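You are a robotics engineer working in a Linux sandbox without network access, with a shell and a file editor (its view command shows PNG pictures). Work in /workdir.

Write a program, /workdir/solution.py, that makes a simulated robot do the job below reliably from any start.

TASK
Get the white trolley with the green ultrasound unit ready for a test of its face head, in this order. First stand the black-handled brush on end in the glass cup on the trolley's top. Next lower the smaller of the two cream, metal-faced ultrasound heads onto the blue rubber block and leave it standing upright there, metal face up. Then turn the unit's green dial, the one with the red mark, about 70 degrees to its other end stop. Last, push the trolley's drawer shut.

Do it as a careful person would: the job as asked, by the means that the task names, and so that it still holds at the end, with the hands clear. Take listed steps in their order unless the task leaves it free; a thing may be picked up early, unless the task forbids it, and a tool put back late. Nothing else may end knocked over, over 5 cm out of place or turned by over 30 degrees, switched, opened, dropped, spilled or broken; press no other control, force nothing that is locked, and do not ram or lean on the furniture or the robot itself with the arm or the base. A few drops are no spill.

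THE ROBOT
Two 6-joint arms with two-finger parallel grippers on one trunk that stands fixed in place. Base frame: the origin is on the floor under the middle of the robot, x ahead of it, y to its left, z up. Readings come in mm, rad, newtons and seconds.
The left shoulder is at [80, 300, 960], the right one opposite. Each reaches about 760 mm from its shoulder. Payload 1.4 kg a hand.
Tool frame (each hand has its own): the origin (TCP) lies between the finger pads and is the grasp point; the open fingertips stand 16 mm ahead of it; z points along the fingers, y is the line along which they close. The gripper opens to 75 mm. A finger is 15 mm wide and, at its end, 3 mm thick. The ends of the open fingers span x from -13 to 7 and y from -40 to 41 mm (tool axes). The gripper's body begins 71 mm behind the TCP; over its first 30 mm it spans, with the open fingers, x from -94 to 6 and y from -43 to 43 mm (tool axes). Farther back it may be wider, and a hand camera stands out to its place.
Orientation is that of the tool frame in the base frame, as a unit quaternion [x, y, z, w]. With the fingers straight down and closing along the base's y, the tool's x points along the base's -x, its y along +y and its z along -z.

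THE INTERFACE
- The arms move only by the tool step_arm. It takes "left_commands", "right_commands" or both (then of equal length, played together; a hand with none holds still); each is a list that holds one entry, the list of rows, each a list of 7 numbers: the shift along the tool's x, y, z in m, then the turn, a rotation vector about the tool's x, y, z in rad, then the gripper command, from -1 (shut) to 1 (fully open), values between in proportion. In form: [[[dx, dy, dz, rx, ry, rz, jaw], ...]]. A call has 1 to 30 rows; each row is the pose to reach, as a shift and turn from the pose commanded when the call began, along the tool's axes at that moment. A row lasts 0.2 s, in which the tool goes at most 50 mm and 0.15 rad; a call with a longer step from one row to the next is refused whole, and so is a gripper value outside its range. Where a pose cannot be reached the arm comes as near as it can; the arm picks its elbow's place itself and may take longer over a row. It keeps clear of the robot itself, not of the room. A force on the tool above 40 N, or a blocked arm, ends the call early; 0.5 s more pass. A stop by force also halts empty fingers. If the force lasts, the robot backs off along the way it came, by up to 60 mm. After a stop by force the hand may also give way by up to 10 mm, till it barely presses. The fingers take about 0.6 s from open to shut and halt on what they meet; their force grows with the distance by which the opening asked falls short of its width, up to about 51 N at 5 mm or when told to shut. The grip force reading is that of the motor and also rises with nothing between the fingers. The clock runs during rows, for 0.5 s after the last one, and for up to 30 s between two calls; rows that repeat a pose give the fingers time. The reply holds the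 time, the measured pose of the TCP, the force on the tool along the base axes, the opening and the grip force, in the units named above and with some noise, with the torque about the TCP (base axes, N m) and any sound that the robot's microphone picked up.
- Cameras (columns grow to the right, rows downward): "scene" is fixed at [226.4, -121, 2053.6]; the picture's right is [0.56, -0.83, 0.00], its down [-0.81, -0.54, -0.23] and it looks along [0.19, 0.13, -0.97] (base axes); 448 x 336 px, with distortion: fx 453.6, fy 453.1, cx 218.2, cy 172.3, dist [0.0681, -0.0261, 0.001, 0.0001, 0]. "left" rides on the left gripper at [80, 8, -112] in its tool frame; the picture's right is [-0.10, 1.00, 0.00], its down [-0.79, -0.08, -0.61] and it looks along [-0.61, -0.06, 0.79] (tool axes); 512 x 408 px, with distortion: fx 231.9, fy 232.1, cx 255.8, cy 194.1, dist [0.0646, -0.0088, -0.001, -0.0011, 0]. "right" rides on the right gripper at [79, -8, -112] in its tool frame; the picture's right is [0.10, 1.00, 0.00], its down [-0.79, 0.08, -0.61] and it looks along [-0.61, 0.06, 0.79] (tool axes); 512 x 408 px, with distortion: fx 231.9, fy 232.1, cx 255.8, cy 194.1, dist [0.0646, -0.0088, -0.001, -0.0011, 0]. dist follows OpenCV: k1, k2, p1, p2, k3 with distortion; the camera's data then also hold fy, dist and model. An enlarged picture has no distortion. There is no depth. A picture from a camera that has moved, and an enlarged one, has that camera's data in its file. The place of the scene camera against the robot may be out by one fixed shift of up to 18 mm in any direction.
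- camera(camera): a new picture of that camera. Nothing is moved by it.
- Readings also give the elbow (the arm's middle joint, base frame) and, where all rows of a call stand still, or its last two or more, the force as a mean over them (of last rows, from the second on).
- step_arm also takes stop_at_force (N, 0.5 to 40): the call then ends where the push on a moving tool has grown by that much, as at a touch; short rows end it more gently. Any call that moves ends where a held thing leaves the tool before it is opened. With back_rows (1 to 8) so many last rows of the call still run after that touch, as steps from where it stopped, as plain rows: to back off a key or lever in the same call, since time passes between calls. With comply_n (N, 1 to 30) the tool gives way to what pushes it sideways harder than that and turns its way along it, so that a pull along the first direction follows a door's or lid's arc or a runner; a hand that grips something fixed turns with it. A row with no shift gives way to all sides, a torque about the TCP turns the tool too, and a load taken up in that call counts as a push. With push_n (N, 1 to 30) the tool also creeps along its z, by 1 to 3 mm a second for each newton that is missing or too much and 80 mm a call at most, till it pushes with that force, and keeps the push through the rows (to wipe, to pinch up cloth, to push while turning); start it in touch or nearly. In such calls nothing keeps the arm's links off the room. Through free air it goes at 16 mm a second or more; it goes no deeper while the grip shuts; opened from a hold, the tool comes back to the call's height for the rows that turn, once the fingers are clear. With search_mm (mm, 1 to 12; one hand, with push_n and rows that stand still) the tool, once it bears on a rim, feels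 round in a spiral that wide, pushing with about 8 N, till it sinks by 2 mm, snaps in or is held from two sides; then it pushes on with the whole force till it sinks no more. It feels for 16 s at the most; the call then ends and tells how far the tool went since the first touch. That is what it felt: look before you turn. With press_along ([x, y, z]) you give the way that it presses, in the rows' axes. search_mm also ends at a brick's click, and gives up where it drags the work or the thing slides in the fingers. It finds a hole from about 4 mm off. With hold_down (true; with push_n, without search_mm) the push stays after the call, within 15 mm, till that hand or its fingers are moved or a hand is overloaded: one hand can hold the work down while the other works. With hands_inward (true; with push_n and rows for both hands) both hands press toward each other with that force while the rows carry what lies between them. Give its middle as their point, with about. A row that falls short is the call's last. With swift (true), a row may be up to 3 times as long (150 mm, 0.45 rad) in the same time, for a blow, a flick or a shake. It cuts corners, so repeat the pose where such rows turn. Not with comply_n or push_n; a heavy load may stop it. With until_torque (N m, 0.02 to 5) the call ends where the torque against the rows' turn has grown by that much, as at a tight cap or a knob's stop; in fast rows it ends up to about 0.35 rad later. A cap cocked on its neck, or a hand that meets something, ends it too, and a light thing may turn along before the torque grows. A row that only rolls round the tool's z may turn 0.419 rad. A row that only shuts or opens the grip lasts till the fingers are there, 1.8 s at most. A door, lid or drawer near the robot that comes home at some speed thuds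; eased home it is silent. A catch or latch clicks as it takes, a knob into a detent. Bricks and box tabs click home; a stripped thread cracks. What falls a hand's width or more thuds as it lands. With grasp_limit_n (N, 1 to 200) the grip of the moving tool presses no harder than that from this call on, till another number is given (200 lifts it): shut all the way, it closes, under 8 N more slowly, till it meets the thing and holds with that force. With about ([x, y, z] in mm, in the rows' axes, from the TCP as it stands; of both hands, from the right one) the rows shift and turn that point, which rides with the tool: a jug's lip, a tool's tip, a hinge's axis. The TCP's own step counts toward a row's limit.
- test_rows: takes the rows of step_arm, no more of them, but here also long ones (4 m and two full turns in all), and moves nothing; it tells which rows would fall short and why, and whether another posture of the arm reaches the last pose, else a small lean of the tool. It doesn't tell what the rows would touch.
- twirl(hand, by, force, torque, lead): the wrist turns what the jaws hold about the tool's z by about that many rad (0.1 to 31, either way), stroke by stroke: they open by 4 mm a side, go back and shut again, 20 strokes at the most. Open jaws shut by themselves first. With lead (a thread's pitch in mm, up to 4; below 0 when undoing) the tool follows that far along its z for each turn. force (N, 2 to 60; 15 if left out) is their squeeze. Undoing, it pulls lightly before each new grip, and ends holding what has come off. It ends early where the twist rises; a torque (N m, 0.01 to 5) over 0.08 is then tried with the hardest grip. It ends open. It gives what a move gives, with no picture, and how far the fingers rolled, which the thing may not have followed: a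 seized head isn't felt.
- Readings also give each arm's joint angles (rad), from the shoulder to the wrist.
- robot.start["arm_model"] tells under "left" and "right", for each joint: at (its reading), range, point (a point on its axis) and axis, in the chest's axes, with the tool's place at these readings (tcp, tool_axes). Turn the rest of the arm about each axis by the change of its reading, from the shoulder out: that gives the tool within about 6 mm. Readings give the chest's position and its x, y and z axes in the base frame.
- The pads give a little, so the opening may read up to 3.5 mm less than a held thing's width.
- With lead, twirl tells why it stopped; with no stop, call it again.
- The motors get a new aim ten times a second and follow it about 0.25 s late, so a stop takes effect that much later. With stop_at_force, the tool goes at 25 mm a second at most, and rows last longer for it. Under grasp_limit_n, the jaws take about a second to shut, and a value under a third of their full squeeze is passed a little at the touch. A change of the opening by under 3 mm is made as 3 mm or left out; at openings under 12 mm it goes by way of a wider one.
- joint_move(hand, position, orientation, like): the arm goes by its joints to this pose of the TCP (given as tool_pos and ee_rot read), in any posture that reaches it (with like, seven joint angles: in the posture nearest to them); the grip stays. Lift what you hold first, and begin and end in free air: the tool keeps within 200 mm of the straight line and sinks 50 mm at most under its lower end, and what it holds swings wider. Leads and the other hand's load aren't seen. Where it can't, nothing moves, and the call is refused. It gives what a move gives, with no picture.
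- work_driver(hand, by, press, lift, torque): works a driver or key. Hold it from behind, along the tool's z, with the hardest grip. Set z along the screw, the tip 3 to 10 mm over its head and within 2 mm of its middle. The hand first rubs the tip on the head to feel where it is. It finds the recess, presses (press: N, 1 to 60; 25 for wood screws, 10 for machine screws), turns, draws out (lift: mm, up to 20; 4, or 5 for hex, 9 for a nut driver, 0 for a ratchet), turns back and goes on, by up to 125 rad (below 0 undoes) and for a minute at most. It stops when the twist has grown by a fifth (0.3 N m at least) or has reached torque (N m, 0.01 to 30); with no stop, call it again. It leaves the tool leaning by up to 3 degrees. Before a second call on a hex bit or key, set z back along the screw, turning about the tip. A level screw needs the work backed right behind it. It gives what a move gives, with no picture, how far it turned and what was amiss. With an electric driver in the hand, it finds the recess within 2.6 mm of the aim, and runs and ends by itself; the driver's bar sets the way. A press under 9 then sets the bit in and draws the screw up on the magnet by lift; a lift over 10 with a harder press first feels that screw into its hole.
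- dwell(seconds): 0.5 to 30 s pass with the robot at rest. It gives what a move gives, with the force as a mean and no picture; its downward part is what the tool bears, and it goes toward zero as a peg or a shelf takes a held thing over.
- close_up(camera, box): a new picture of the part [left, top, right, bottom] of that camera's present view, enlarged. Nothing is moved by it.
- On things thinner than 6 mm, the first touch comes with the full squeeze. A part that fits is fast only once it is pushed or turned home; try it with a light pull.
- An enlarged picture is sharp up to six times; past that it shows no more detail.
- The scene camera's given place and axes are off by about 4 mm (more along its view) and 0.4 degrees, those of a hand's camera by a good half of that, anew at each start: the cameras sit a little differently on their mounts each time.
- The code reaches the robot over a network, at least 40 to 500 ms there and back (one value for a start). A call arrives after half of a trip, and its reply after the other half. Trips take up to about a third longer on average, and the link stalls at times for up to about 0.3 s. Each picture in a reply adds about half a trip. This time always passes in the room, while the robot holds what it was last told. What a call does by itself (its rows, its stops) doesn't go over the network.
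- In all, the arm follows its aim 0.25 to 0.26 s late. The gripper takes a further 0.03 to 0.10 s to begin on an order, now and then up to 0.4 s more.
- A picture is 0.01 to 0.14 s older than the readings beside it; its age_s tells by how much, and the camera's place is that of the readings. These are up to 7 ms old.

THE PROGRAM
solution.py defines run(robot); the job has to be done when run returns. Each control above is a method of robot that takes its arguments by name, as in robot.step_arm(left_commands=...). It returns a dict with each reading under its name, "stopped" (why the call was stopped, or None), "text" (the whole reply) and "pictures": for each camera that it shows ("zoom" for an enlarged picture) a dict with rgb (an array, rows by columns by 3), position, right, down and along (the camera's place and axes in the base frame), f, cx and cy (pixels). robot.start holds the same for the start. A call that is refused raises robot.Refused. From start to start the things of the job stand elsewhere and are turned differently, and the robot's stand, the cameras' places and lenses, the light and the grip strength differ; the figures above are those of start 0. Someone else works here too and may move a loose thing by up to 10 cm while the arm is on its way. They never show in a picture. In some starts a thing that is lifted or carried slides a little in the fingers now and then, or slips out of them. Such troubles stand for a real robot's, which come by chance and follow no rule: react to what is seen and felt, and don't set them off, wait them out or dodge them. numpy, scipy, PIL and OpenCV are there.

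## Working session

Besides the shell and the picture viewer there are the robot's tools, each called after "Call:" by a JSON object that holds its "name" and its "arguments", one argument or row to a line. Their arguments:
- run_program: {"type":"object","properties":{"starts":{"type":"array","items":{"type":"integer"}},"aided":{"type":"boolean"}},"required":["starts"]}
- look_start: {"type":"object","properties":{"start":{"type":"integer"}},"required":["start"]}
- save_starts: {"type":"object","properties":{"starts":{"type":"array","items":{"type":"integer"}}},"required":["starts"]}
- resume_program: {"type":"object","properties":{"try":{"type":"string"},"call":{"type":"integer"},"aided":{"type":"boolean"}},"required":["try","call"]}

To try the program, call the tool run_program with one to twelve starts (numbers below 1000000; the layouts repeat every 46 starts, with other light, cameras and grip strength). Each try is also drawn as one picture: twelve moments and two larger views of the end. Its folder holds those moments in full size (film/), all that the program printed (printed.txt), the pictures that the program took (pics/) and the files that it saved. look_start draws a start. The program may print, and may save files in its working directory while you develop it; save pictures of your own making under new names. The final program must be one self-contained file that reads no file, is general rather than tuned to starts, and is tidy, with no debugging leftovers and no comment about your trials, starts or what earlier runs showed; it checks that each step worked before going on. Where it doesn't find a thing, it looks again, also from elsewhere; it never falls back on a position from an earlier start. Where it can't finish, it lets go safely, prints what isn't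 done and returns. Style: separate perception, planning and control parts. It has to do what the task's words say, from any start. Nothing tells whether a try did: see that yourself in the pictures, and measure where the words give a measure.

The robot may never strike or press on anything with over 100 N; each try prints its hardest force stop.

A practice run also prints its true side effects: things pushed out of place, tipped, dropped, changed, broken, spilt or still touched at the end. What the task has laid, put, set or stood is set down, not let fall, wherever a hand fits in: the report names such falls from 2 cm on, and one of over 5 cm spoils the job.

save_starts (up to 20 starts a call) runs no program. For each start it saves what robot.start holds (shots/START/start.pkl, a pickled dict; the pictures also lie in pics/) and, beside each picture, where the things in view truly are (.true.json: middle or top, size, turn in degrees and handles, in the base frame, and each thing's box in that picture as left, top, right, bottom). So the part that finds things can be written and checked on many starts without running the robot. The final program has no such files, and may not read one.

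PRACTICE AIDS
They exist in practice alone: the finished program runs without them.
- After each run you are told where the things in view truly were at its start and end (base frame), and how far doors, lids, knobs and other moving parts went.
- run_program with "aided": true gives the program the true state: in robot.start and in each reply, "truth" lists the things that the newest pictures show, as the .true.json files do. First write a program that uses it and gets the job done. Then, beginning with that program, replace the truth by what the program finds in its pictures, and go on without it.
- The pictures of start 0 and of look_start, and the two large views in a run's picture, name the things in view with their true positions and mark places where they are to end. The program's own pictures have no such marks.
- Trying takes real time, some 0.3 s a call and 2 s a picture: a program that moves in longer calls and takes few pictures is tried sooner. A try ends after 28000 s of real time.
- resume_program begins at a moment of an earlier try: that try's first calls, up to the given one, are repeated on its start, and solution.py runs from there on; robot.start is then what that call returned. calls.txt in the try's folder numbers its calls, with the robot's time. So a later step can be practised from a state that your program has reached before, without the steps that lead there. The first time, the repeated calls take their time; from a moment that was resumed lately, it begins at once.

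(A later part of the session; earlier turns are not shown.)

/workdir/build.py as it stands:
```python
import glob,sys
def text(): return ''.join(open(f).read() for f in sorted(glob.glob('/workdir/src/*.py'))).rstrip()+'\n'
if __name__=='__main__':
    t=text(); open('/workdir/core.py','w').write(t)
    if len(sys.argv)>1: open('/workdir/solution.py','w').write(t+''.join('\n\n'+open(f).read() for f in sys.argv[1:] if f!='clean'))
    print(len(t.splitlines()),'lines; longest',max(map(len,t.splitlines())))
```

```bash
cd /workdir && grep -n "def \|^class " src/7_job.py src/5_planning.py
```

```text
src/7_job.py:16:class Job:
src/7_job.py:17:    def __init__(self, robot):
src/7_job.py:27:    def other(self, hand):
src/7_job.py:30:    def planner(self, hand, opening=None, other_at=None):
src/7_job.py:42:    def planners(self, opening):
src/7_job.py:45:    def margin(self, hand):
src/7_job.py:48:    def travel(self, hand, goal, pace=0.85):
src/7_job.py:57:    def rest(self, hand):
src/7_job.py:62:    def take_post(self, hand, targets, but=None, other_at=None, **wishes):
src/7_job.py:73:    def start_on(self, hand, plan, opening):
src/7_job.py:81:    def middle(self, name):
src/7_job.py:84:    def finder(self, name):
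src/7_job.py:87:    def screens(self, but=None):
src/7_job.py:95:    def spot(self, name, views, lost=False, lenience=0.):
src/7_job.py:107:    def confirm(self, name, views):
src/7_job.py:118:    def locate(self, name):
src/7_job.py:137:    def glances(self, what, targets, span, hand, **wishes):
src/7_job.py:144:    def inspect(self, what, finder, targets, span, shown, fit, hand):
src/7_job.py:152:    def read_dial(self, hand):
src/7_job.py:159:    def read_drawer(self, hand):
src/7_job.py:168:    def find_trolley(self):
src/7_job.py:176:    def survey(self):
src/7_job.py:191:    def holder(self, name):
src/7_job.py:194:    def is_lost(self, name):
src/7_job.py:197:    def close_in(self, hand, name, pick, opening, gap):
src/7_job.py:216:    def grasp(self, hand, name, tools, opening):
src/7_job.py:227:    def check_hold(self, hand):
src/7_job.py:231:    def review_hold(self, hand, views):
src/7_job.py:240:    def release(self, hand):
src/7_job.py:247:    def put_down(self, hand, tools):
src/7_job.py:255:    def put_back(self, hand):
src/7_job.py:259:    def has_arrived(self, name, hand):
src/7_job.py:270:    def pinch_brush(self, hand, pick):
src/7_job.py:282:    def brush_drags(self):
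src/7_job.py:285:    def drag_brush(self):
src/7_job.py:298:    def take_brush(self):
src/7_job.py:320:    def stand_brush(self):
src/7_job.py:350:    def brush_stands(self, hand):
src/7_job.py:352:        def finder(views, rng):
src/7_job.py:365:    def take_head(self):
src/7_job.py:380:    def head_path(self, hand):
src/7_job.py:394:    def review_head(self, hand):
src/7_job.py:404:    def set_head(self):
src/7_job.py:432:    def head_stands(self, hand):
src/7_job.py:433:        def finder(views, rng):
src/7_job.py:443:    def choose(self, what, plans):
src/7_job.py:450:    def twist_dial(self, hand, plan):
src/7_job.py:461:    def rub_dial(self, hand, plan, force):
src/7_job.py:470:    def turn_dial(self):
src/7_job.py:491:    def widen_drawer(self, trouble):
src/7_job.py:510:    def shut_drawer(self):
src/7_job.py:531:    def back_off(self):
src/7_job.py:541:    def clear_hands(self):
src/7_job.py:548:    def last_look(self):
src/7_job.py:554:    def persist(self, step):
src/7_job.py:570:def run(robot):
src/5_planning.py:9:def cheapest(options):
src/5_planning.py:13:def post(x, y, low, high, radius, half=0.):
src/5_planning.py:18:def obstacles(things, drawer):
src/5_planning.py:45:class Planner:
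src/5_planning.py:48:    def __init__(self, arm, calibration, room, other, opening, load=NO_BALLS):
src/5_planning.py:63:    def without(self, name, load=NO_BALLS):
src/5_planning.py:67:    def holding(self, name, held):
src/5_planning.py:71:    def tools(self, q):
src/5_planning.py:74:    def joints(self, tools):
src/5_planning.py:79:    def clearance(self, q, touching=()):
src/5_planning.py:86:    def own_clearance(self, q, as_read):
src/5_planning.py:96:    def best(self, paths, costs, least, ample, touching=()):
src/5_planning.py:113:    def route(self, start, goal, margin, rng):
src/5_planning.py:118:        def free(q):
src/5_planning.py:121:        def passable(a, b):
src/5_planning.py:125:        def usable(nodes, count):
src/5_planning.py:151:    def effort(self, changes, middles):
src/5_planning.py:158:def shortest_way(nodes, costs, passable):
src/5_planning.py:177:def ball_gaps(balls, others):
src/5_planning.py:183:def solid_gaps(points, solids):
src/5_planning.py:192:def in_sight(eyes, targets, boxes):
src/5_planning.py:197:def plan_view(planner, now, targets, boxes, margin, avoid, rng, distance=(200, 420), along=None):
src/5_planning.py:212:    def seen(points):
src/5_planning.py:233:def overhang(name, frame):
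src/5_planning.py:240:def squared(brush, tool):
src/5_planning.py:247:def plan_brush_pick(planner, brush, along, tilt, flip, skew=0.):
src/5_planning.py:264:def plan_brush_drag(planner, brush):
src/5_planning.py:285:def plan_brush_place(planner, cup, held, bristles_down, now=None):
src/5_planning.py:300:def plan_brush(planners, brush, cup, bristles_down):
src/5_planning.py:316:def plan_brush_shift(planners, brush, cup):
src/5_planning.py:333:def plan_head_carry(planner, head, block, held):
src/5_planning.py:348:def plan_head_place(planner, block, held, now=None):
src/5_planning.py:355:def head_grips(fallen):
src/5_planning.py:366:def plan_head(planners, head, block):
src/5_planning.py:387:def plan_dial(planner, wanted):
src/5_planning.py:399:def plan_dial_rub(planner, way):
src/5_planning.py:410:def plan_drawer_pull(planner, out, more):
src/5_planning.py:422:def plan_drawer(planner, out):
```

```bash
cd /workdir && cat src/7_job.py | head -370
```

```text
# ======================================================================================================================
# The job
# ======================================================================================================================

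STRIP = np.array([[-230, 200, 850], [-230, 100, 805], [-190, 10, 890], [-190, 10, 790]])
LEDGE = np.array([[-120, 20, 770], [0, 20, 770], [120, 20, 770], [230, 20, 770]])
UNDER_EDGE = LEDGE + (0, 60, 0)
Looks = namedtuple('Looks', 'finders shown fit glimpse middle')
LOOKS = {'head': Looks([find_head, find_fallen_head], (.3, .3, .45), (.78, .45, .53), np.inf, 90),
         'block': Looks([find_block], .55, .75, .55, 30),
         'cup': Looks([find_cup], (.75, .4, .7), (.72, 0, .58), .55, 60),
         'brush': Looks([find_lying_brush], (.25, .3, 0, .2), (.6, .35, 0, .5), .85, 100)}
HELD = {'brush': (BRUSH, (.3, 0, 0, .2), (.6, 0, 0, .5)), 'head': (HEAD, (.3, .2, .4), (.55, .3, .45))}


class Job:
    def __init__(self, robot):
        self.rng, readings = np.random.default_rng(0), dict(robot.start)
        self.hands = {side: Hand(robot, side, readings) for side in ('left', 'right')}
        self.eyes = Eyes(robot, self.hands, self.screens, self.rng)
        self.things, self.handled, self.drawer = {}, set(), None
        self.posts = {side: [] for side in self.hands}
        self.delivered, self.bristles_down, self.dial_way = set(), False, None

    # ---- moving about

    def other(self, hand):
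        return self.hands['left' if hand.side == 'right' else 'right']

    def planner(self, hand, opening=None, other_at=None):
        """A planner for things as they are, or with another opening, or with the other arm at other joint angles."""
        room, other = obstacles(self.things, self.drawer or 0), self.other(hand)
        if self.drawer is None:
            room['unseen'] = [[-280, 280, KNOB[Y] - DRAWER_TRAVEL, 0, 0, TOP - 20, 0]]
        if self.is_lost('head'):
            room['lost'] = [[-280, 280, -15, 260, TOP, TOP + HEAD_HEIGHT, 0]]
        planner = Planner(hand.arm, self.eyes.calibration, room,
                          (other.arm, other.joints() if other_at is None else other_at),
                          hand.width() if opening is None else opening)
        return planner.holding(*hand.hold[:2]) if hand.hold else planner

    def planners(self, opening):
        return [self.planner(hand, opening, self.other(hand).arm.rest) for hand in self.hands.values()]

    def margin(self, hand):
        return (55, 35, 25)[min(self.eyes.aligned[hand.side], 2)]

    def travel(self, hand, goal, pace=0.85):
        hand.restate_aim()
        planner = self.planner(hand)
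        for extra in (15, 0, -12) if hand.hold else (5, -3, -12):
            route = planner.route(hand.joints(), goal, self.margin(hand) + extra, self.rng)
            if route is not None:
                return hand.travel(route, pace)
        raise Setback(f'there is no way for the {hand.side} arm')

    def rest(self, hand):
        """Takes an empty hand out of the other's way."""
        if not hand.hold and np.abs(hand.joints() - hand.arm.rest).max() > 8 * DEG:
            self.travel(hand, hand.arm.rest)

    def take_post(self, hand, targets, but=None, other_at=None, **wishes):
        """Brings a hand to where its camera sees the targets, clear of where the other arm is or is going to be."""
        self.rest(self.other(hand))
        plan = plan_view(self.planner(hand, None, other_at), hand.joints(), np.array(targets, float),
                         np.r_[SOLIDS, self.screens(but)], self.margin(hand) + 5, self.posts[hand.side][-4:],
                         self.rng, **wishes)
        if plan:
            self.posts[hand.side].append(plan.joints[0])
            self.travel(hand, plan.joints[0])
        return plan is not None

    def start_on(self, hand, plan, opening):
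        """Brings a hand to the first pose of a plan."""
        self.rest(self.other(hand))
        hand.grip(opening)
        self.travel(hand, plan.joints[0])

    # ---- looking

    def middle(self, name):
        return carry(self.things[name], [(0, 0, LOOKS[name].middle)])[0]

    def finder(self, name):
        return LOOKS[name].finders[-1 if name in self.things and lies(self.things[name]) else 0]

    def screens(self, but=None):
        """Boxes round the known things, as they block the view."""
        sizes = {'head': (20, HEAD_HEIGHT), 'block': (42, BLOCK_HEIGHT), 'cup': (26, CUP_HEIGHT)}
        frames = self.things | {h.hold.name: h.tool() @ h.hold.pose for h in self.hands.values() if h.hold}
        boxes = [post(*frame[:3, 3], frame[Z, 3] + sizes[name][1], 0, sizes[name][0])[:6]
                 for name, frame in frames.items() if name != but and name in sizes and not lies(frame)]
        return np.reshape(boxes + list(drawer_walls(self.drawer) if self.drawer and but != 'drawer' else []), (-1, 6))

    def spot(self, name, views, lost=False, lenience=0.):
        """Notes where a thing is, if these views show it anywhere."""
        looks, views = LOOKS[name], [view.behind(self.screens(name)) for view in views]
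        if not views:
            return False
        finders = looks.finders if lost else [self.finder(name)]
        match = max((finder(views, self.rng) for finder in finders), key=lambda found: found.score)
        sure = match.sure(np.subtract(looks.shown, 0 if name in HELD else lenience), looks.fit)
        if sure:
            self.things[name] = match.pose
        return sure

    def confirm(self, name, views):
        """Whether these views show a thing close to its known place. A clear sight, unlike a glimpse, refines that."""
        looks, views = LOOKS[name], [view.behind(self.screens(name)) for view in views]
        match = self.finder(name)(views, self.rng, self.things[name]) if views else None
        if not match or length(carry(match.pose, [looks.middle * UP])[0] - self.middle(name)) > 16:
            return False
        if match.sure(looks.shown, looks.fit):
            self.things[name] = match.pose
            return True
        return match.shown[0] > .25 and match.fit[0] > looks.glimpse

    def locate(self, name):
        """Finds a thing afresh: where it was, else all over the trolley, from other places too if need be."""
        areas = [np.r_[LEDGE, UNDER_EDGE], STRIP] if name == 'brush' else [STRIP, LEDGE]
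        if name in self.handled:
            areas.insert(1, grid((-170, 0, 170), [-15 - self.drawer / 2], [TRAY]))
        near = [[self.middle(name)]] * 3 if name in self.things else []
        free = [hand for hand in self.hands.values() if not hand.hold]
        for attempt, targets in enumerate(near + [area for area in areas for _ in free] * 2):
            lost = attempt >= len(near)
            if attempt:
                self.take_post(free[attempt % len(free)], targets, name)
            views = self.eyes.views(np.mean(targets, 0), 400 if lost else 170)
            if self.spot(name, views, lost and bool(self.handled), min(0.1 * attempt, 0.4)):
                return self.things[name]
        if name not in self.handled:
            raise Trouble(f'the {name} was not found')
        self.widen_drawer(f'the {name} was not found')
        return self.locate(name)

    def glances(self, what, targets, span, hand, **wishes):
        """Yields views of the targets: from where the cameras are, then from one other place after another."""
        for attempt in range(7):
            if attempt:
                self.take_post(hand if attempt % 2 else self.other(hand), targets, what, distance=(170, 350), **wishes)
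            yield [view.behind(self.screens(what)) for view in self.eyes.views(np.mean(targets, 0), span)]

    def inspect(self, what, finder, targets, span, shown, fit, hand):
        """Matches a shape near the targets; None if no view shows it."""
        for attempt, views in enumerate(self.glances(what, targets, span, hand)):
            match = finder(views, self.rng) if views else None
            if match and match.sure(shown, np.multiply(fit, 1 if attempt < 5 else 0.9)):
                return match
        return None

    def read_dial(self, hand):
        for views in self.glances('dial', [DIAL], 40, hand, along=FRONT):
            angle = find_mark(views)
            if angle is not None:
                return angle
        raise Trouble("the dial's mark was not seen")

    def read_drawer(self, hand):
        out = 160 if self.drawer is None else self.drawer
        match = self.inspect('drawer', find_drawer, [KNOB - (0, out * part, 0) for part in (0.5, 1)], 100 + out / 2,
                             (.6, .3), (.7, .7), hand)
        if not match:
            raise Trouble("the drawer's knob was not seen")
        self.drawer = max(match.values[0], 0)
        return match.values[0]

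    def find_trolley(self):
        for withdraw in (Hand.rise, Hand.swing_out):
            for hand in self.hands.values():
                withdraw(hand)
            if self.eyes.find_trolley() or self.eyes.find_trolley():
                return
        raise Trouble('the trolley was not found')

    def survey(self):
        """Lets each arm learn its errors from several views of the trolley, and finds the things."""
        views = []
        for hand in self.hands.values():
            for targets in [np.r_[STRIP[2:], LEDGE], STRIP, LEDGE] * 2:
                if self.eyes.aligned[hand.side] < 3 and self.take_post(hand, targets, distance=(220, 520)):
                    views += self.eyes.views(targets.mean(0), 1000, [hand.side])
                    self.spot('head', views)
        for name in LOOKS:
            if not self.spot(name, views):
                self.locate(name)
        self.read_drawer(self.hands['right'])

    # ---- holding

    def holder(self, name):
        return next((hand for hand in self.hands.values() if hand.hold and hand.hold.name == name), None)

    def is_lost(self, name):
        return name not in self.things and not self.holder(name)

    def close_in(self, hand, name, pick, opening, gap):
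        """Comes up to a thing in two stages, looking at it anew from each; returns the path to where it now is."""
        planned, tools = self.things[name], pick.tools
        body = carry(planned, BALLS[name][:, :3])
        self.start_on(hand, pick, opening)
        self.handled.add(name)
        self.delivered.discard(name)
        for stage in range(2):
            if stage:
                hand.line(pose(place=gap * unit(tools[0, :3, 3] - tools[-1, :3, 3])) @ tools[-1], 0.35, 3)
            cameras = [hand.side], [self.other(hand).side, 'scene']
            if not any(self.confirm(name, self.eyes.views(self.middle(name), 170, names)) for names in cameras):
                raise Setback(f'the {name} is not where it was')
            change = self.things[name] @ inverse(planned)
            if length(carry(change, body) - body).max() > 12:
                raise Setback(f'the {name} has been moved')
            tools = change @ pick.tools
        return tools

    def grasp(self, hand, name, tools, opening):
        """Shuts the fingers at the end of a path. A thing that lay on its side is drawn clear of edges and lifted."""
        hand.grip(0, 35)
        frame = self.things.pop(name)
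        held = inverse(tools[-1]) @ frame
        hand.hold = Hold(name, held, tools @ held, opening)
        self.check_hold(hand)
        if lies(frame):
            hand.line(shift(y=-overhang(name, frame)) @ [shift(z=6) @ tools[-1], tools[0]], 0.3)
            self.check_hold(hand)

    def check_hold(self, hand):
        if not hand.has_hold():
            raise Setback(f'the {hand.hold.name} is not in the fingers')

    def review_hold(self, hand, views):
        """Notes how the held thing now lies in the fingers, if the views show it."""
        self.check_hold(hand)
        shape, shown, fit = HELD[hand.hold.name]
        views = [view.behind(self.screens(hand.hold.name)) for view in views]
        match = find_held(views, shape, hand.tool(), hand.hold.pose, self.rng) if views else None
        if match and match.sure(shown, fit):
            hand.hold = hand.hold._replace(pose=inverse(hand.tool()) @ match.pose)

    def release(self, hand):
        """Opens the fingers and draws them back."""
        name, held, _, opening = hand.hold
        self.things[name], hand.hold = hand.tool() @ held, None
        hand.grip(opening)
        hand.retreat(60 if name == 'brush' else 75)

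    def put_down(self, hand, tools):
        """Sets the held thing down along a path like the one for picking it up."""
        self.rest(self.other(hand))
        self.travel(hand, self.planner(hand).joints(tools[0])[0], 0.5)
        hand.line(shift(z=12) @ tools[-1], 0.3, 3)
        hand.line(shift(z=-4) @ tools[-1], 0.15)
        self.release(hand)

    def put_back(self, hand):
        self.delivered.discard(hand.hold.name)
        self.put_down(hand, hand.hold.way_back @ inverse(hand.hold.pose))

    def has_arrived(self, name, hand):
        """Whether a thing that left the fingers at or near its goal stands there; if not, it counts as lost."""
        if self.holder(name) or name not in self.delivered:
            return False
        if not (self.brush_stands if name == 'brush' else self.head_stands)(hand):
            self.delivered.discard(name)
            self.things.pop(name, None)
        return name in self.delivered

    # ---- the brush

    def pinch_brush(self, hand, pick):
        """The fingertips feel for the board twice, wide and then nearly shut, so that they close below the middle.

        A leaning hand aims a little beyond the brush, so that its higher finger comes down behind it."""
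        tools = self.close_in(hand, 'brush', pick, BRUSH_OPENING, 18)
        low = shift(*6 * tools[-1, Z, Y] * tools[-1, :2, Y], -2) @ tools[-1]
        hand.line(low, 0.15)
        hand.grip(15)
        hand.line(low, 0.15, force=-3 * UP)
        self.things['brush'] = squared(self.things['brush'], tools[-1])
        self.grasp(hand, 'brush', tools, BRUSH_OPENING)

    def brush_drags(self):
        return [plan_brush_drag(planner, self.things['brush']) for planner in self.planners(0)]

    def drag_brush(self):
        """Draws the brush away from the unit under shut fingertips."""
        for looked in (False, True):
            plan, hand = self.choose('brush', self.brush_drags())
            self.start_on(hand, plan, 0)
            if not looked:
                self.locate('brush')
        hand.line(plan.tools[1], 0.25, 2)
        hand.line(shift(z=-8) @ plan.tools[2], 0.12)
        hand.line(shift(y=-6, z=-6) @ plan.tools[3], 0.12, force=FRONT - 3 * UP)
        self.things['brush'] = plan.tools[3] @ inverse(plan.tools[2]) @ self.things['brush']
        hand.line(plan.tools[4], 0.3)

    def take_brush(self):
        """Picks up the brush for the cup; if that goes badly from where it lies, it is first brought elsewhere."""
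        for attempt in range(6):
            brush = self.locate('brush')
            scene = self.planners(BRUSH_OPENING), brush, self.things['cup']
            upright, upended, shifted = plan_brush(*scene, False), None, None
            if not upright or upright.cost > 6:
                upended, shifted = plan_brush(*scene, True), attempt < 4 and plan_brush_shift(*scene)
            move = cheapest([upright, upended, shifted])
            cramped = move and (move is upended or move.pick.cost > 12) and self.middle('brush')[Y] > 35
            if not move and in_drawer(brush):
                self.widen_drawer('the brush is out of reach')
            elif not move or cramped and attempt < 3 and any(self.brush_drags()):
                self.drag_brush()
            else:
                hand, self.bristles_down = self.hands[move.side], move is upended
                self.pinch_brush(hand, move.pick)
                if move is not shifted:
                    return hand
                self.put_down(hand, move.place.tools)
        raise Trouble('the brush could not be brought within reach')

    def stand_brush(self):
        if self.has_arrived('brush', self.hands['left']):
            return
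        hand = self.holder('brush') or self.take_brush()
        for _ in range(5):
            place = plan_brush_place(self.planner(hand, BRUSH_OPENING, self.other(hand).arm.rest), self.things['cup'],
                                     hand.hold.pose, self.bristles_down, hand.joints())
            if not place:
                self.put_back(hand)
                raise Setback('the brush, as it was held, could not go into the cup')
            end = hand.hold.pose @ brush_end(self.bristles_down)
            off = length((hand.tool() @ end - place.tools[0] @ end)[:3, 3])
            if off < 12 and np.abs(hand.joints() - place.joints[0]).max() < 0.4:
                break
            self.rest(self.other(hand))
            self.travel(hand, place.joints[0], 0.5)
            views = self.eyes.views(self.middle('cup') + 70 * UP, 190)
            self.review_hold(hand, views)
            if not self.confirm('cup', views):
                self.locate('cup')
        else:
            raise Setback('the brush could not be brought over the cup')
        self.rest(self.other(hand))
        self.delivered.add('brush')
        hand.line(place.tools[[0, -2]], 0.25, 3)
        self.check_hold(hand)
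        self.release(hand)
        if not self.has_arrived('brush', hand):
            raise Setback('the brush is not standing in the cup')

    def brush_stands(self, hand):
        """Bristles down, the ferrule is inside the amber glass, where its colour doesn't tell."""
        def finder(views, rng):
            match = find_standing_brush(views, self.things['cup'], self.bristles_down, rng)
            return match if match.score > 900 else None

        gold = 0 if self.bristles_down else .5
        match = self.inspect('cup', finder, [self.middle('cup') + 60 * UP], 150, (.2, gold, 0, .2),
                             (.25 if gold else .4, gold, 0, .58), hand)
        if match:
            self.things['brush'] = match.pose
        return match is not None

    # ---- the head

    def take_head(self):
        head = self.locate('head')
        opening = NECK_OPENING if lies(head) else HEAD_OPENING
        move = plan_head(self.planners(opening), head, self.things['block'])
        if not move and in_drawer(head):
            self.widen_drawer('the head is out of reach')
```

```bash
cd /workdir && sed -n 525,600p src/7_job.py; cat mk.sh; wc -l harness.py 2>/dev/null; cat lg.sh
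```

```text
        self.rest(hand)
        if self.read_drawer(hand) > (15 if felt_home else 6):
            raise Setback('the drawer is not shut')

    # ---- after a setback, and at the end

    def back_off(self):
        """Opens fingers that, given time to shut, hold nothing of use, and draws them back."""
        for hand in self.hands.values():
            if hand.has_hold():
                hand.grip(0)
            if hand.opening < BRUSH_OPENING and not hand.has_hold():
                hand.hold = None
                hand.grip(min(hand.width() + BRUSH_OPENING, OPEN))
                hand.retreat(50)

    def clear_hands(self):
        for hand in self.hands.values():
            if hand.hold:
                self.put_back(hand)
        for hand in self.hands.values():
            self.rest(hand)

    def last_look(self):
        """Checks that the later steps have left the brush and the head standing."""
        for name, stands in (('brush', self.brush_stands), ('head', self.head_stands)):
            if not stands(self.hands['left']):
                raise Trouble(f'the {name} is no longer seen standing in its place')

    def persist(self, step):
        """Carries out a step, trying again after setbacks; if one comes twice running, from the very start."""
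        setbacks = []
        for attempt in range(10):
            try:
                if attempt:
                    self.back_off()
                if attempt > 1 and setbacks[-1] == setbacks[-2]:
                    self.clear_hands()
                return step()
            except Setback as setback:
                setbacks.append(str(setback))
                print(f'Setback: {setback}')
        raise Trouble('no attempt worked')


def run(robot):
    job, failures = Job(robot), (Trouble, Setback, robot.Refused)
    steps = [('stand the brush in the cup', job.stand_brush), ('set the face head on the block', job.set_head),
             ('turn the dial', job.turn_dial), ('shut the drawer', job.shut_drawer),
             ('see that it all still holds', job.last_look)]
    try:
        job.find_trolley()
        job.persist(job.survey)
        while steps:
            job.persist(steps[0][1])
            steps.pop(0)
        print('The job is done.')
    except failures as trouble:
        print(f'Stopped: {trouble}. Not done:', '; '.join(name for name, _ in steps))
    try:
        if job.eyes.calibration:
            job.back_off()
            job.persist(job.clear_hands)
    except failures as trouble:
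        print(f'The hands could not be cleared: {trouble}')
#!/bin/bash
# usage: mk.sh mode...  -> solution.py with harness and the given self-made mishaps
python build.py harness.py
if [ $# -gt 0 ]; then echo "_MODES = '$*'.split()" >> solution.py; cat inject.py >> solution.py; fi
81 harness.py
#!/bin/bash
# usage: lg.sh run_dir from to
awk -v a=${2:-0} -v b=${3:-9999} '{n=substr($1,2)+0} n>=a && n<=b' runs/$1/log.txt | grep -v "   pic " | sed -e 's/  */ /g' -e 's/\[ /[/g' -e 's/ \]/]/g' | cut -c1-${4:-170}
```

```bash
cd /workdir && cat harness.py && ./mk.sh
```

```text
# ---------------- development harness (not part of the final program)
import pickle, sys, time, traceback
np.set_printoptions(precision=1, suppress=True, linewidth=200)
_LOG = open('log.txt', 'w'); _REC = []; _S = dict(n=0, truth={}, job=None, pics=0)
_NAMES = {'mask brush': 'brush', 'stick cup': 'cup', 'face ultrasound head': 'head', 'test block': 'block'}
def _log(*a):
    print('[%d]' % _S['n'], *a, file=_LOG, flush=True)
def _short(v):
    if isinstance(v, Plan): return 'Plan(c%.1f clr%.0f p%s z%s)' % (v.cost, v.clearance, v.tools[-1][:3, 3], v.tools[-1][:3, 2] * 100)
    if isinstance(v, Move): return 'Move(c%.1f %s %s %s)' % (v.cost, v.side, _short(v.pick), _short(v.place))
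    if isinstance(v, Match): return 'Match(v%s z%.0f s%s f%s e%.0f)' % (np.round(v.values, 2).tolist(), v.pose[2, 3], (v.shown * 100).astype(int), (v.fit * 100).astype(int), v.score)
    if isinstance(v, tuple): return '(' + ', '.join(_short(x) for x in v) + ')'
    if isinstance(v, np.ndarray) and v.shape == (4, 4): return 'T%s' % v[:3, 3]
    if isinstance(v, np.ndarray) and v.size > 8: return 'array%s' % (v.shape,)
    if isinstance(v, float): return '%.2f' % v
    return str(v)[:150]
def _truth(reply):
    for t in reply.get('truth') or []:
        if t['name'] == 'white trolley drawer' and 'F' not in _S:
            v = -unit(t['axis']); _S['F'] = pose(np.stack([[v[1], -v[0], 0], v, UP], 1), np.r_[np.array(t['centre'][:2]) + v[:2] * (t['now'] - 100), 0])
    for t in reply.get('truth') or []:
        if 'F' not in _S: break
        if t['name'] in _NAMES:
            val = (tuple(carry(inverse(_S['F']), [t['centre']])[0].round().astype(int).tolist()), round(t.get('yaw', 0) - np.arctan2(_S['F'][1, 0], _S['F'][0, 0]) / DEG), t.get('tilt'))
        elif 'now' in t: val = t['now']
        else: continue
        if _S['truth'].get(t['name']) != val: _log('      TRUE', t['name'], val)
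        _S['truth'][t['name']] = val
class _Proxy:
    def __init__(self, robot):
        self._r = robot; self.start = robot.start; self.Refused = robot.Refused; _REC.append(('start', {}, robot.start)); _truth(robot.start)
    def __getattr__(self, name):
        def call(**kw):
            try: r = getattr(self._r, name)(**kw)
            except self.Refused as e:
                _log('REFUSED', name, e); raise
            _S['n'] += 1
            if name == 'close_up':
                _S['pics'] += 1; _log('   pic', _S['pics'], kw['camera'], kw['box'])
            elif r.get('stopped') or r.get('heard') or 'out of reach' in r.get('text', ''): _log('   REPLY', r.get('stopped'), r.get('heard'), [l for l in r['text'].splitlines() if 'out of reach' in l])
            _REC.append((name, kw, {k: v for k, v in r.items()})); _truth(r)
            return r
        return call
def _trace(owner, name, after=None):
    f = owner[name] if isinstance(owner, dict) else getattr(owner, name)
    def g(*a, **k):
        t0 = time.time(); r = f(*a, **k)
        _log(name, after(r, *a, **k) if after else _short(r), '%.1fs' % (time.time() - t0) if time.time() - t0 > 2 else '')
        return r
    if isinstance(owner, dict): owner[name] = g
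    else: setattr(owner, name, g)
    return g
def _at(h, goal=None):
    T = h.tool(); e = '' if goal is None else 'miss %s %s' % (difference(T, goal)[3:], difference(T, goal)[:3] / DEG)
    return '%s at %s %s w%.1f F%s' % (h.side, T[:3, 3], e, h.width(), np.array(h.readings[h.side + '_wrist_force']))
for _n in [n for n in list(globals()) if n.startswith('find_') or n in ('plan_brush_shift', 'plan_head', 'plan_dial', 'plan_drawer', 'plan_view', 'plan_drawer_pull', 'plan_brush_drag', 'plan_dial_rub')]:
    _g = _trace(globals(), _n)
    for _k, _v in list(globals().get('LOOKS', {}).items()):
        _v.finders[:] = [_g if _f.__name__ == _n else _f for _f in _v.finders]
_trace(Hand, 'line', lambda r, h, goal, *a, **k: _at(h, np.reshape(goal, (-1, 4, 4))[-1]))
_trace(Hand, 'settle', lambda r, h, q, *a: _at(h, inverse(h.trolley()) @ h.arm.tool(q)) + ' trim %s' % (h.trim / DEG))
_trace(Hand, 'grip', lambda r, h, *a, **k: '%s ' % (a,) + _at(h))
_trace(Job, 'travel', lambda r, j, h, q, *a, **k: _at(h, inverse(h.trolley()) @ h.arm.tool(q)) + ' dq %s' % ((h.joints() - q) / DEG * h.way))
_trace(Job, 'review_head', lambda r, j, h: 'off %.1f lean %.1f' % (r[0], r[1] / DEG))
_trace(Job, 'pinch_brush', lambda r, j, h, p: 'bd%d %s' % (j.bristles_down, _short(p)))
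_align = align
def align(picture, guess, doubt, rng):
    r = _align(picture, guess, doubt, rng); e = difference(r[0], guess); _log('   align n%d f%.2f' % r[2:], e[:3] / DEG, e[3:]); return r
_run = run
def run(robot):
    import builtins
    _print = builtins.print
    def both(*a, **k):
        if 'file' not in k: _log('PRINT', *a)
        _print(*a, **k)
    globals()['print'] = both
    t0 = time.time()
    try: _run(_Proxy(robot))
    except Exception: both(traceback.format_exc()[-900:])
    both('calls', _S['n'], 'pics', _S['pics'], '%.0fs' % (time.time() - t0))
    pickle.dump(_REC, open('rec.pkl', 'wb'))
2171 lines; longest 120
```

Call:
{"name": "run_program", "arguments": {
  "starts": [2032],
  "aided": true
}}

```text
start 2032: the program ran to its end; ended at 285 s after 128 calls; force stops 0; side effects: none; picture: runs/036_start2032/film.png
truly, at the start (base frame, mm): mask brush middle [546.0, -157.0, 770.0], turned -45.0 degrees; stick cup middle [495.0, 167.0, 810.0], turned -83.0 degrees; face ultrasound head middle [378.0, 11.0, 834.0], turned -135.0 degrees; test block middle [410.0, 99.0, 783.0], turned -135.0 degrees; white trolley drawer middle [505.0, -131.0, 671.0], slid to 100.0 (shut 0.0, open 270.0); lip wands box middle [548.0, 244.0, 796.0], turned -45.0 degrees; ultrasound unit start button middle [578.0, -122.0, 857.0], slid to -0.0 (shut 0.0, open 2.0); gel pad sachet middle [556.0, -191.0, 651.0], turned -42.0 degrees; gel pad sachet middle [489.0, -124.0, 651.0], turned -46.0 degrees; ultrasound unit cord middle [687.0, 255.0, 763.0]; gel pad sachet middle [624.0, -259.0, 651.0], turned -42.0 degrees; eye shield middle [426.0, 32.0, 654.0], turned -49.0 degrees; body ultrasound head middle [598.0, 124.0, 1106.0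], turned -135.0 degrees; eye shield middle [379.0, -18.0, 654.0], turned -41.0 degrees; ultrasound unit middle [672.0, -28.0, 979.0], turned -45.0 degrees; gel pad sachet middle [653.0, -98.0, 651.0], turned -44.0 degrees
truly, at the end (base frame, mm): mask brush middle [513.0, 173.0, 849.0], turned 16.0 degrees; stick cup middle [495.0, 167.0, 810.0], turned -83.0 degrees; face ultrasound head middle [404.0, 106.0, 870.0], turned -141.0 degrees; test block middle [410.0, 99.0, 783.0], turned -135.0 degrees; ultrasound unit head dial middle [660.0, -217.0, 853.0], turned to 70.0 degrees (shut 0.0, open 70.0); white trolley drawer middle [576.0, -61.0, 671.0], slid to 0.0 (shut 0.0, open 270.0); lip wands box middle [548.0, 244.0, 796.0], turned -45.0 degrees; body ultrasound head middle [598.0, 124.0, 1106.0], turned -135.0 degrees
truly, parts that move: white trolley drawer slides from 0 (shut) to 270 (open) mm: 100 at the start, 0 to 100 on the way, 0 at the end; ultrasound unit start button slides from 0 (shut) to 2 (open) mm: -0 at the start, -0 to -0 on the way, -0 at the end; ultrasound unit head dial turns from 0 (shut) to 70 (open) degrees: 0 at the start, 0 to 70 on the way, 70 at the end; ultrasound unit power button slides from 0 (shut) to 2 (open) mm: -0 at the start, -0 to -0 on the way, -0 at the end
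The job is done.
calls 128 pics 64 411s
```

```bash
cd /workdir && cat > solution.py <<'EOF'
import pickle
def run(robot):
    s = robot.start
    print({k: v for k, v in s.items() if k.startswith('right_') or k in ('time', 'stopped')})
    print(s['text'][:600])
    pickle.dump(s, open('state.pkl', 'wb'))
EOF
./lg.sh 036_start2032 28 50 230 | grep -v "align\|plan_view\|settle"
```

```text
[30] find_lying_brush Match(v[87.57, 12.85, 0.02] z770 s[66 99 99 61] f[96 95 81 84] e1785) 
[31] grip (28.0,) right at [24.8 -271. 883.9] w28.2 F[3.9 -1.1 -0.2] 3.9s
[32] travel right at [91.5 -4.2 854.1] miss [-0.4 -0.1 1.6] [0. -0.3 -0.1] w28.2 F[-8.5 -0.3 -0.6] dq [0.1 -0.6 -0.6 -0.3 0.2 0.1] 5.6s
[33] find_lying_brush Match(v[87.85, 10.44, 0.0] z770 s[79 99 95 63] f[98 95 99 81] e4033) 
[34] line right at [86.1 2.2 802.6] miss [-1.2 -0.1 1.1] [-0.1 -0. 0.2] w28.2 F[-3.5 -0.2 1.7] 3.1s
[35] find_lying_brush Match(v[87.78, 10.85, 0.0] z770 s[73 99 99 59] f[98 96 16 81] e4056) 
[36] line right at [85.5 7.1 788.7] miss [-0.1 -0.7 6.8] [-0.1 0.1 -0.] w28.2 F[-7.6 -1. 2.2] 3.3s
[37] TRUE mask brush ((48, 11, 770), 1, 0)
[37] grip (15,) right at [87.8 9.7 788.7] w15.3 F[-2.5 -0.9 1.7] 2.8s
[38] line right at [88.2 8.9 785.3] miss [2.6 1.2 3.4] [0.4 -0.7 -0.2] w15.3 F[6.8 -1.1 7.] 3.4s
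[39] TRUE mask brush ((47, 12, 772), 0, 21)
[39] grip (0, 35) right at [87.6 7.8 784.3] w8.4 F[1.6 -0.8 5.2] 3.0s
[40] TRUE mask brush ((51, -3, 833), 0, 20)
[40] line right at [91.7 -6.2 848.2] miss [-0.1 -0.1 -4.3] [-0.4 0.3 -0.] w8.4 F[4.2 0.1 -2.1] 6.9s
[40] pinch_brush bd0 Plan(c3.1 clr11 p[85.5 7.8 783.8] z[-18. 33.4 -92.5]) 34.5s
[41] TRUE mask brush ((-168, -38, 970), 56, 52)
[42] TRUE mask brush ((-210, 218, 969), 58, 78)
[42] travel right at [-211.1 213.5 1013.4] miss [-1. -2.3 2.5] [0.1 0.1 0.] w8.4 F[-5.1 -5.6 -1.7] dq [-0.1 -0.7 -0.7 0.1 -0.1 -0.1] 22.6s
[44] find_held Match(v[0.71, 0.38, 0.03, 0.0] z888 s[87 2 23 39] f[88 0 25 86] e206) 
[44] find_cup Match(v[-220.56, 208.63] z765 s[39 3 43] f[82 99 67] e204) 
[45] TRUE mask brush ((-212, 212, 859), 60, 78)
[45] line right at [-214.6 207.5 903.5] miss [0.1 0.2 2.6] [-0. -0.1 -0.1] w8.4 F[0.9 0.2 2.4] 10.1s
[46] TRUE mask brush ((-209, 221, 849), 61, 63)
[46] grip (28.0,) right at [-214.6 207.5 903.5] w28.5 F[1.3 0.4 0.7] 2.5s
[50] find_standing_brush Match(v[-10.68, -20.58, 9.98, 15.66] z774 s[90 99 99 69] f[39 91 96 74] e2962) 2.0s
```

Call:
{"name": "resume_program", "arguments": {
  "try": "035_start2032",
  "call": 46,
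  "aided": true
}}

```text
start 2032: the program ran to its end; ended at 135 s after 0 calls; force stops 0; side effects: mask brush is still touched; picture: runs/037_start2032/film.png
truly, at the start (base frame, mm): mask brush middle [546.0, -157.0, 770.0], turned -45.0 degrees; stick cup middle [495.0, 167.0, 810.0], turned -83.0 degrees; face ultrasound head middle [378.0, 11.0, 834.0], turned -135.0 degrees; test block middle [410.0, 99.0, 783.0], turned -135.0 degrees; white trolley drawer middle [505.0, -131.0, 671.0], slid to 100.0 (shut 0.0, open 270.0); lip wands box middle [548.0, 244.0, 796.0], turned -45.0 degrees; ultrasound unit start button middle [578.0, -122.0, 857.0], slid to -0.0 (shut 0.0, open 2.0); gel pad sachet middle [556.0, -191.0, 651.0], turned -42.0 degrees; gel pad sachet middle [489.0, -124.0, 651.0], turned -46.0 degrees; ultrasound unit cord middle [687.0, 255.0, 763.0]; gel pad sachet middle [624.0, -259.0, 651.0], turned -42.0 degrees; eye shield middle [426.0, 32.0, 654.0], turned -49.0 degrees; body ultrasound head middle [598.0, 124.0, 1106.0], turned -135.0 degrees; eye shield middle [379.0, -18.0, 654.0], turned -41.0 degrees; ultrasound unit middle [672.0, -28.0, 979.0], turned -45.0 degrees; gel pad sachet middle [653.0, -98.0, 651.0], turned -44.0 degrees
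truly, at the end (base frame, mm): mask brush middle [512.0, -165.0, 783.0], turned -44.0 degrees; stick cup middle [495.0, 167.0, 810.0], turned -83.0 degrees; face ultrasound head middle [378.0, 11.0, 834.0], turned -135.0 degrees; test block middle [410.0, 99.0, 783.0], turned -135.0 degrees; ultrasound unit head dial middle [660.0, -217.0, 853.0], turned to 0.0 degrees (shut 0.0, open 70.0); white trolley drawer middle [505.0, -131.0, 671.0], slid to 100.0 (shut 0.0, open 270.0); ultrasound unit start button middle [578.0, -122.0, 857.0], slid to -0.0 (shut 0.0, open 2.0); gel pad sachet middle [556.0, -191.0, 651.0], turned -42.0 degrees; gel pad sachet middle [489.0, -124.0, 651.0], turned -46.0 degrees; gel pad sachet middle [624.0, -259.0, 651.0], turned -42.0 degrees; ultrasound unit power button middle [479.0, -23.0, 857.0], slid to -0.0 (shut 0.0, open 2.0); gel pad sachet middle [586.0, -29.0, 651.0], turned -46.0 degrees; gel pad sachet middle [719.0, -165.0, 651.0], turned -48.0 degrees; ultrasound unit middle [672.0, -28.0, 979.0], turned -45.0 degrees; eye shield middle [379.0, -18.0, 654.0], turned -41.0 degrees; eye shield middle [426.0, 32.0, 654.0], turned -49.0 degrees
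truly, parts that move: white trolley drawer slides from 0 (shut) to 270 (open) mm: 100 at the start, 100 to 100 on the way, 100 at the end; ultrasound unit start button slides from 0 (shut) to 2 (open) mm: -0 at the start, -0 to -0 on the way, -0 at the end; ultrasound unit head dial turns from 0 (shut) to 70 (open) degrees: 0 at the start, 0 to 0 on the way, 0 at the end; ultrasound unit power button slides from 0 (shut) to 2 (open) mm: -0 at the start, -0 to -0 on the way, -0 at the end
{'stopped': None, 'time': 135.2, 'right_tool_pos': [549.7, -205.5, 811.9], 'right_ee_rot': [0.219, 0.916, 0.326, -0.083], 'right_wrist_force': [-1.7, -0.5, 0.8], 'right_torque': [-0.09, -0.48, 0.0], 'right_grip_width': 8.1, 'right_finger_force': 35.3, 'right_joint angles': [-0.049, 1.478, 0.0, 0.265, 1.449, 0.887, 0.401], 'right_elbow': [343.0, -314.1, 985.1]}
time: 135.2
left_tool_pos: [275.6, 417.2, 1042.2]
left_ee_rot: [0.185, 0.978, 0.045, 0.09]
left_wrist_force: [2.8, 0.3, 1.8]
left_torque: [0.02, 0.01, -0.01]
left_grip_width: 75.0
left_finger_force: 0.0
left_joint angles: [-0.389, -0.141, 0.0, 1.698, 1.382, 1.55, -0.759]
left_elbow: [44.1, 292.8, 1221.2]
right_tool_pos: [549.7, -205.5, 811.9]
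right_ee_rot: [0.219, 0.916, 0.326, -0.083]
right_wrist_force: [-1.7, -0.5, 0.8]
right_torque: [-0.09, -0.48, 0.0]
right_grip_width: 8.1
right_finger_force: 35.3
right_joint angles: [-0.049, 1.478, 0.0, 0.265, 1.449, 0.887, 0.401]
right_elbow: [343.0, -31
```

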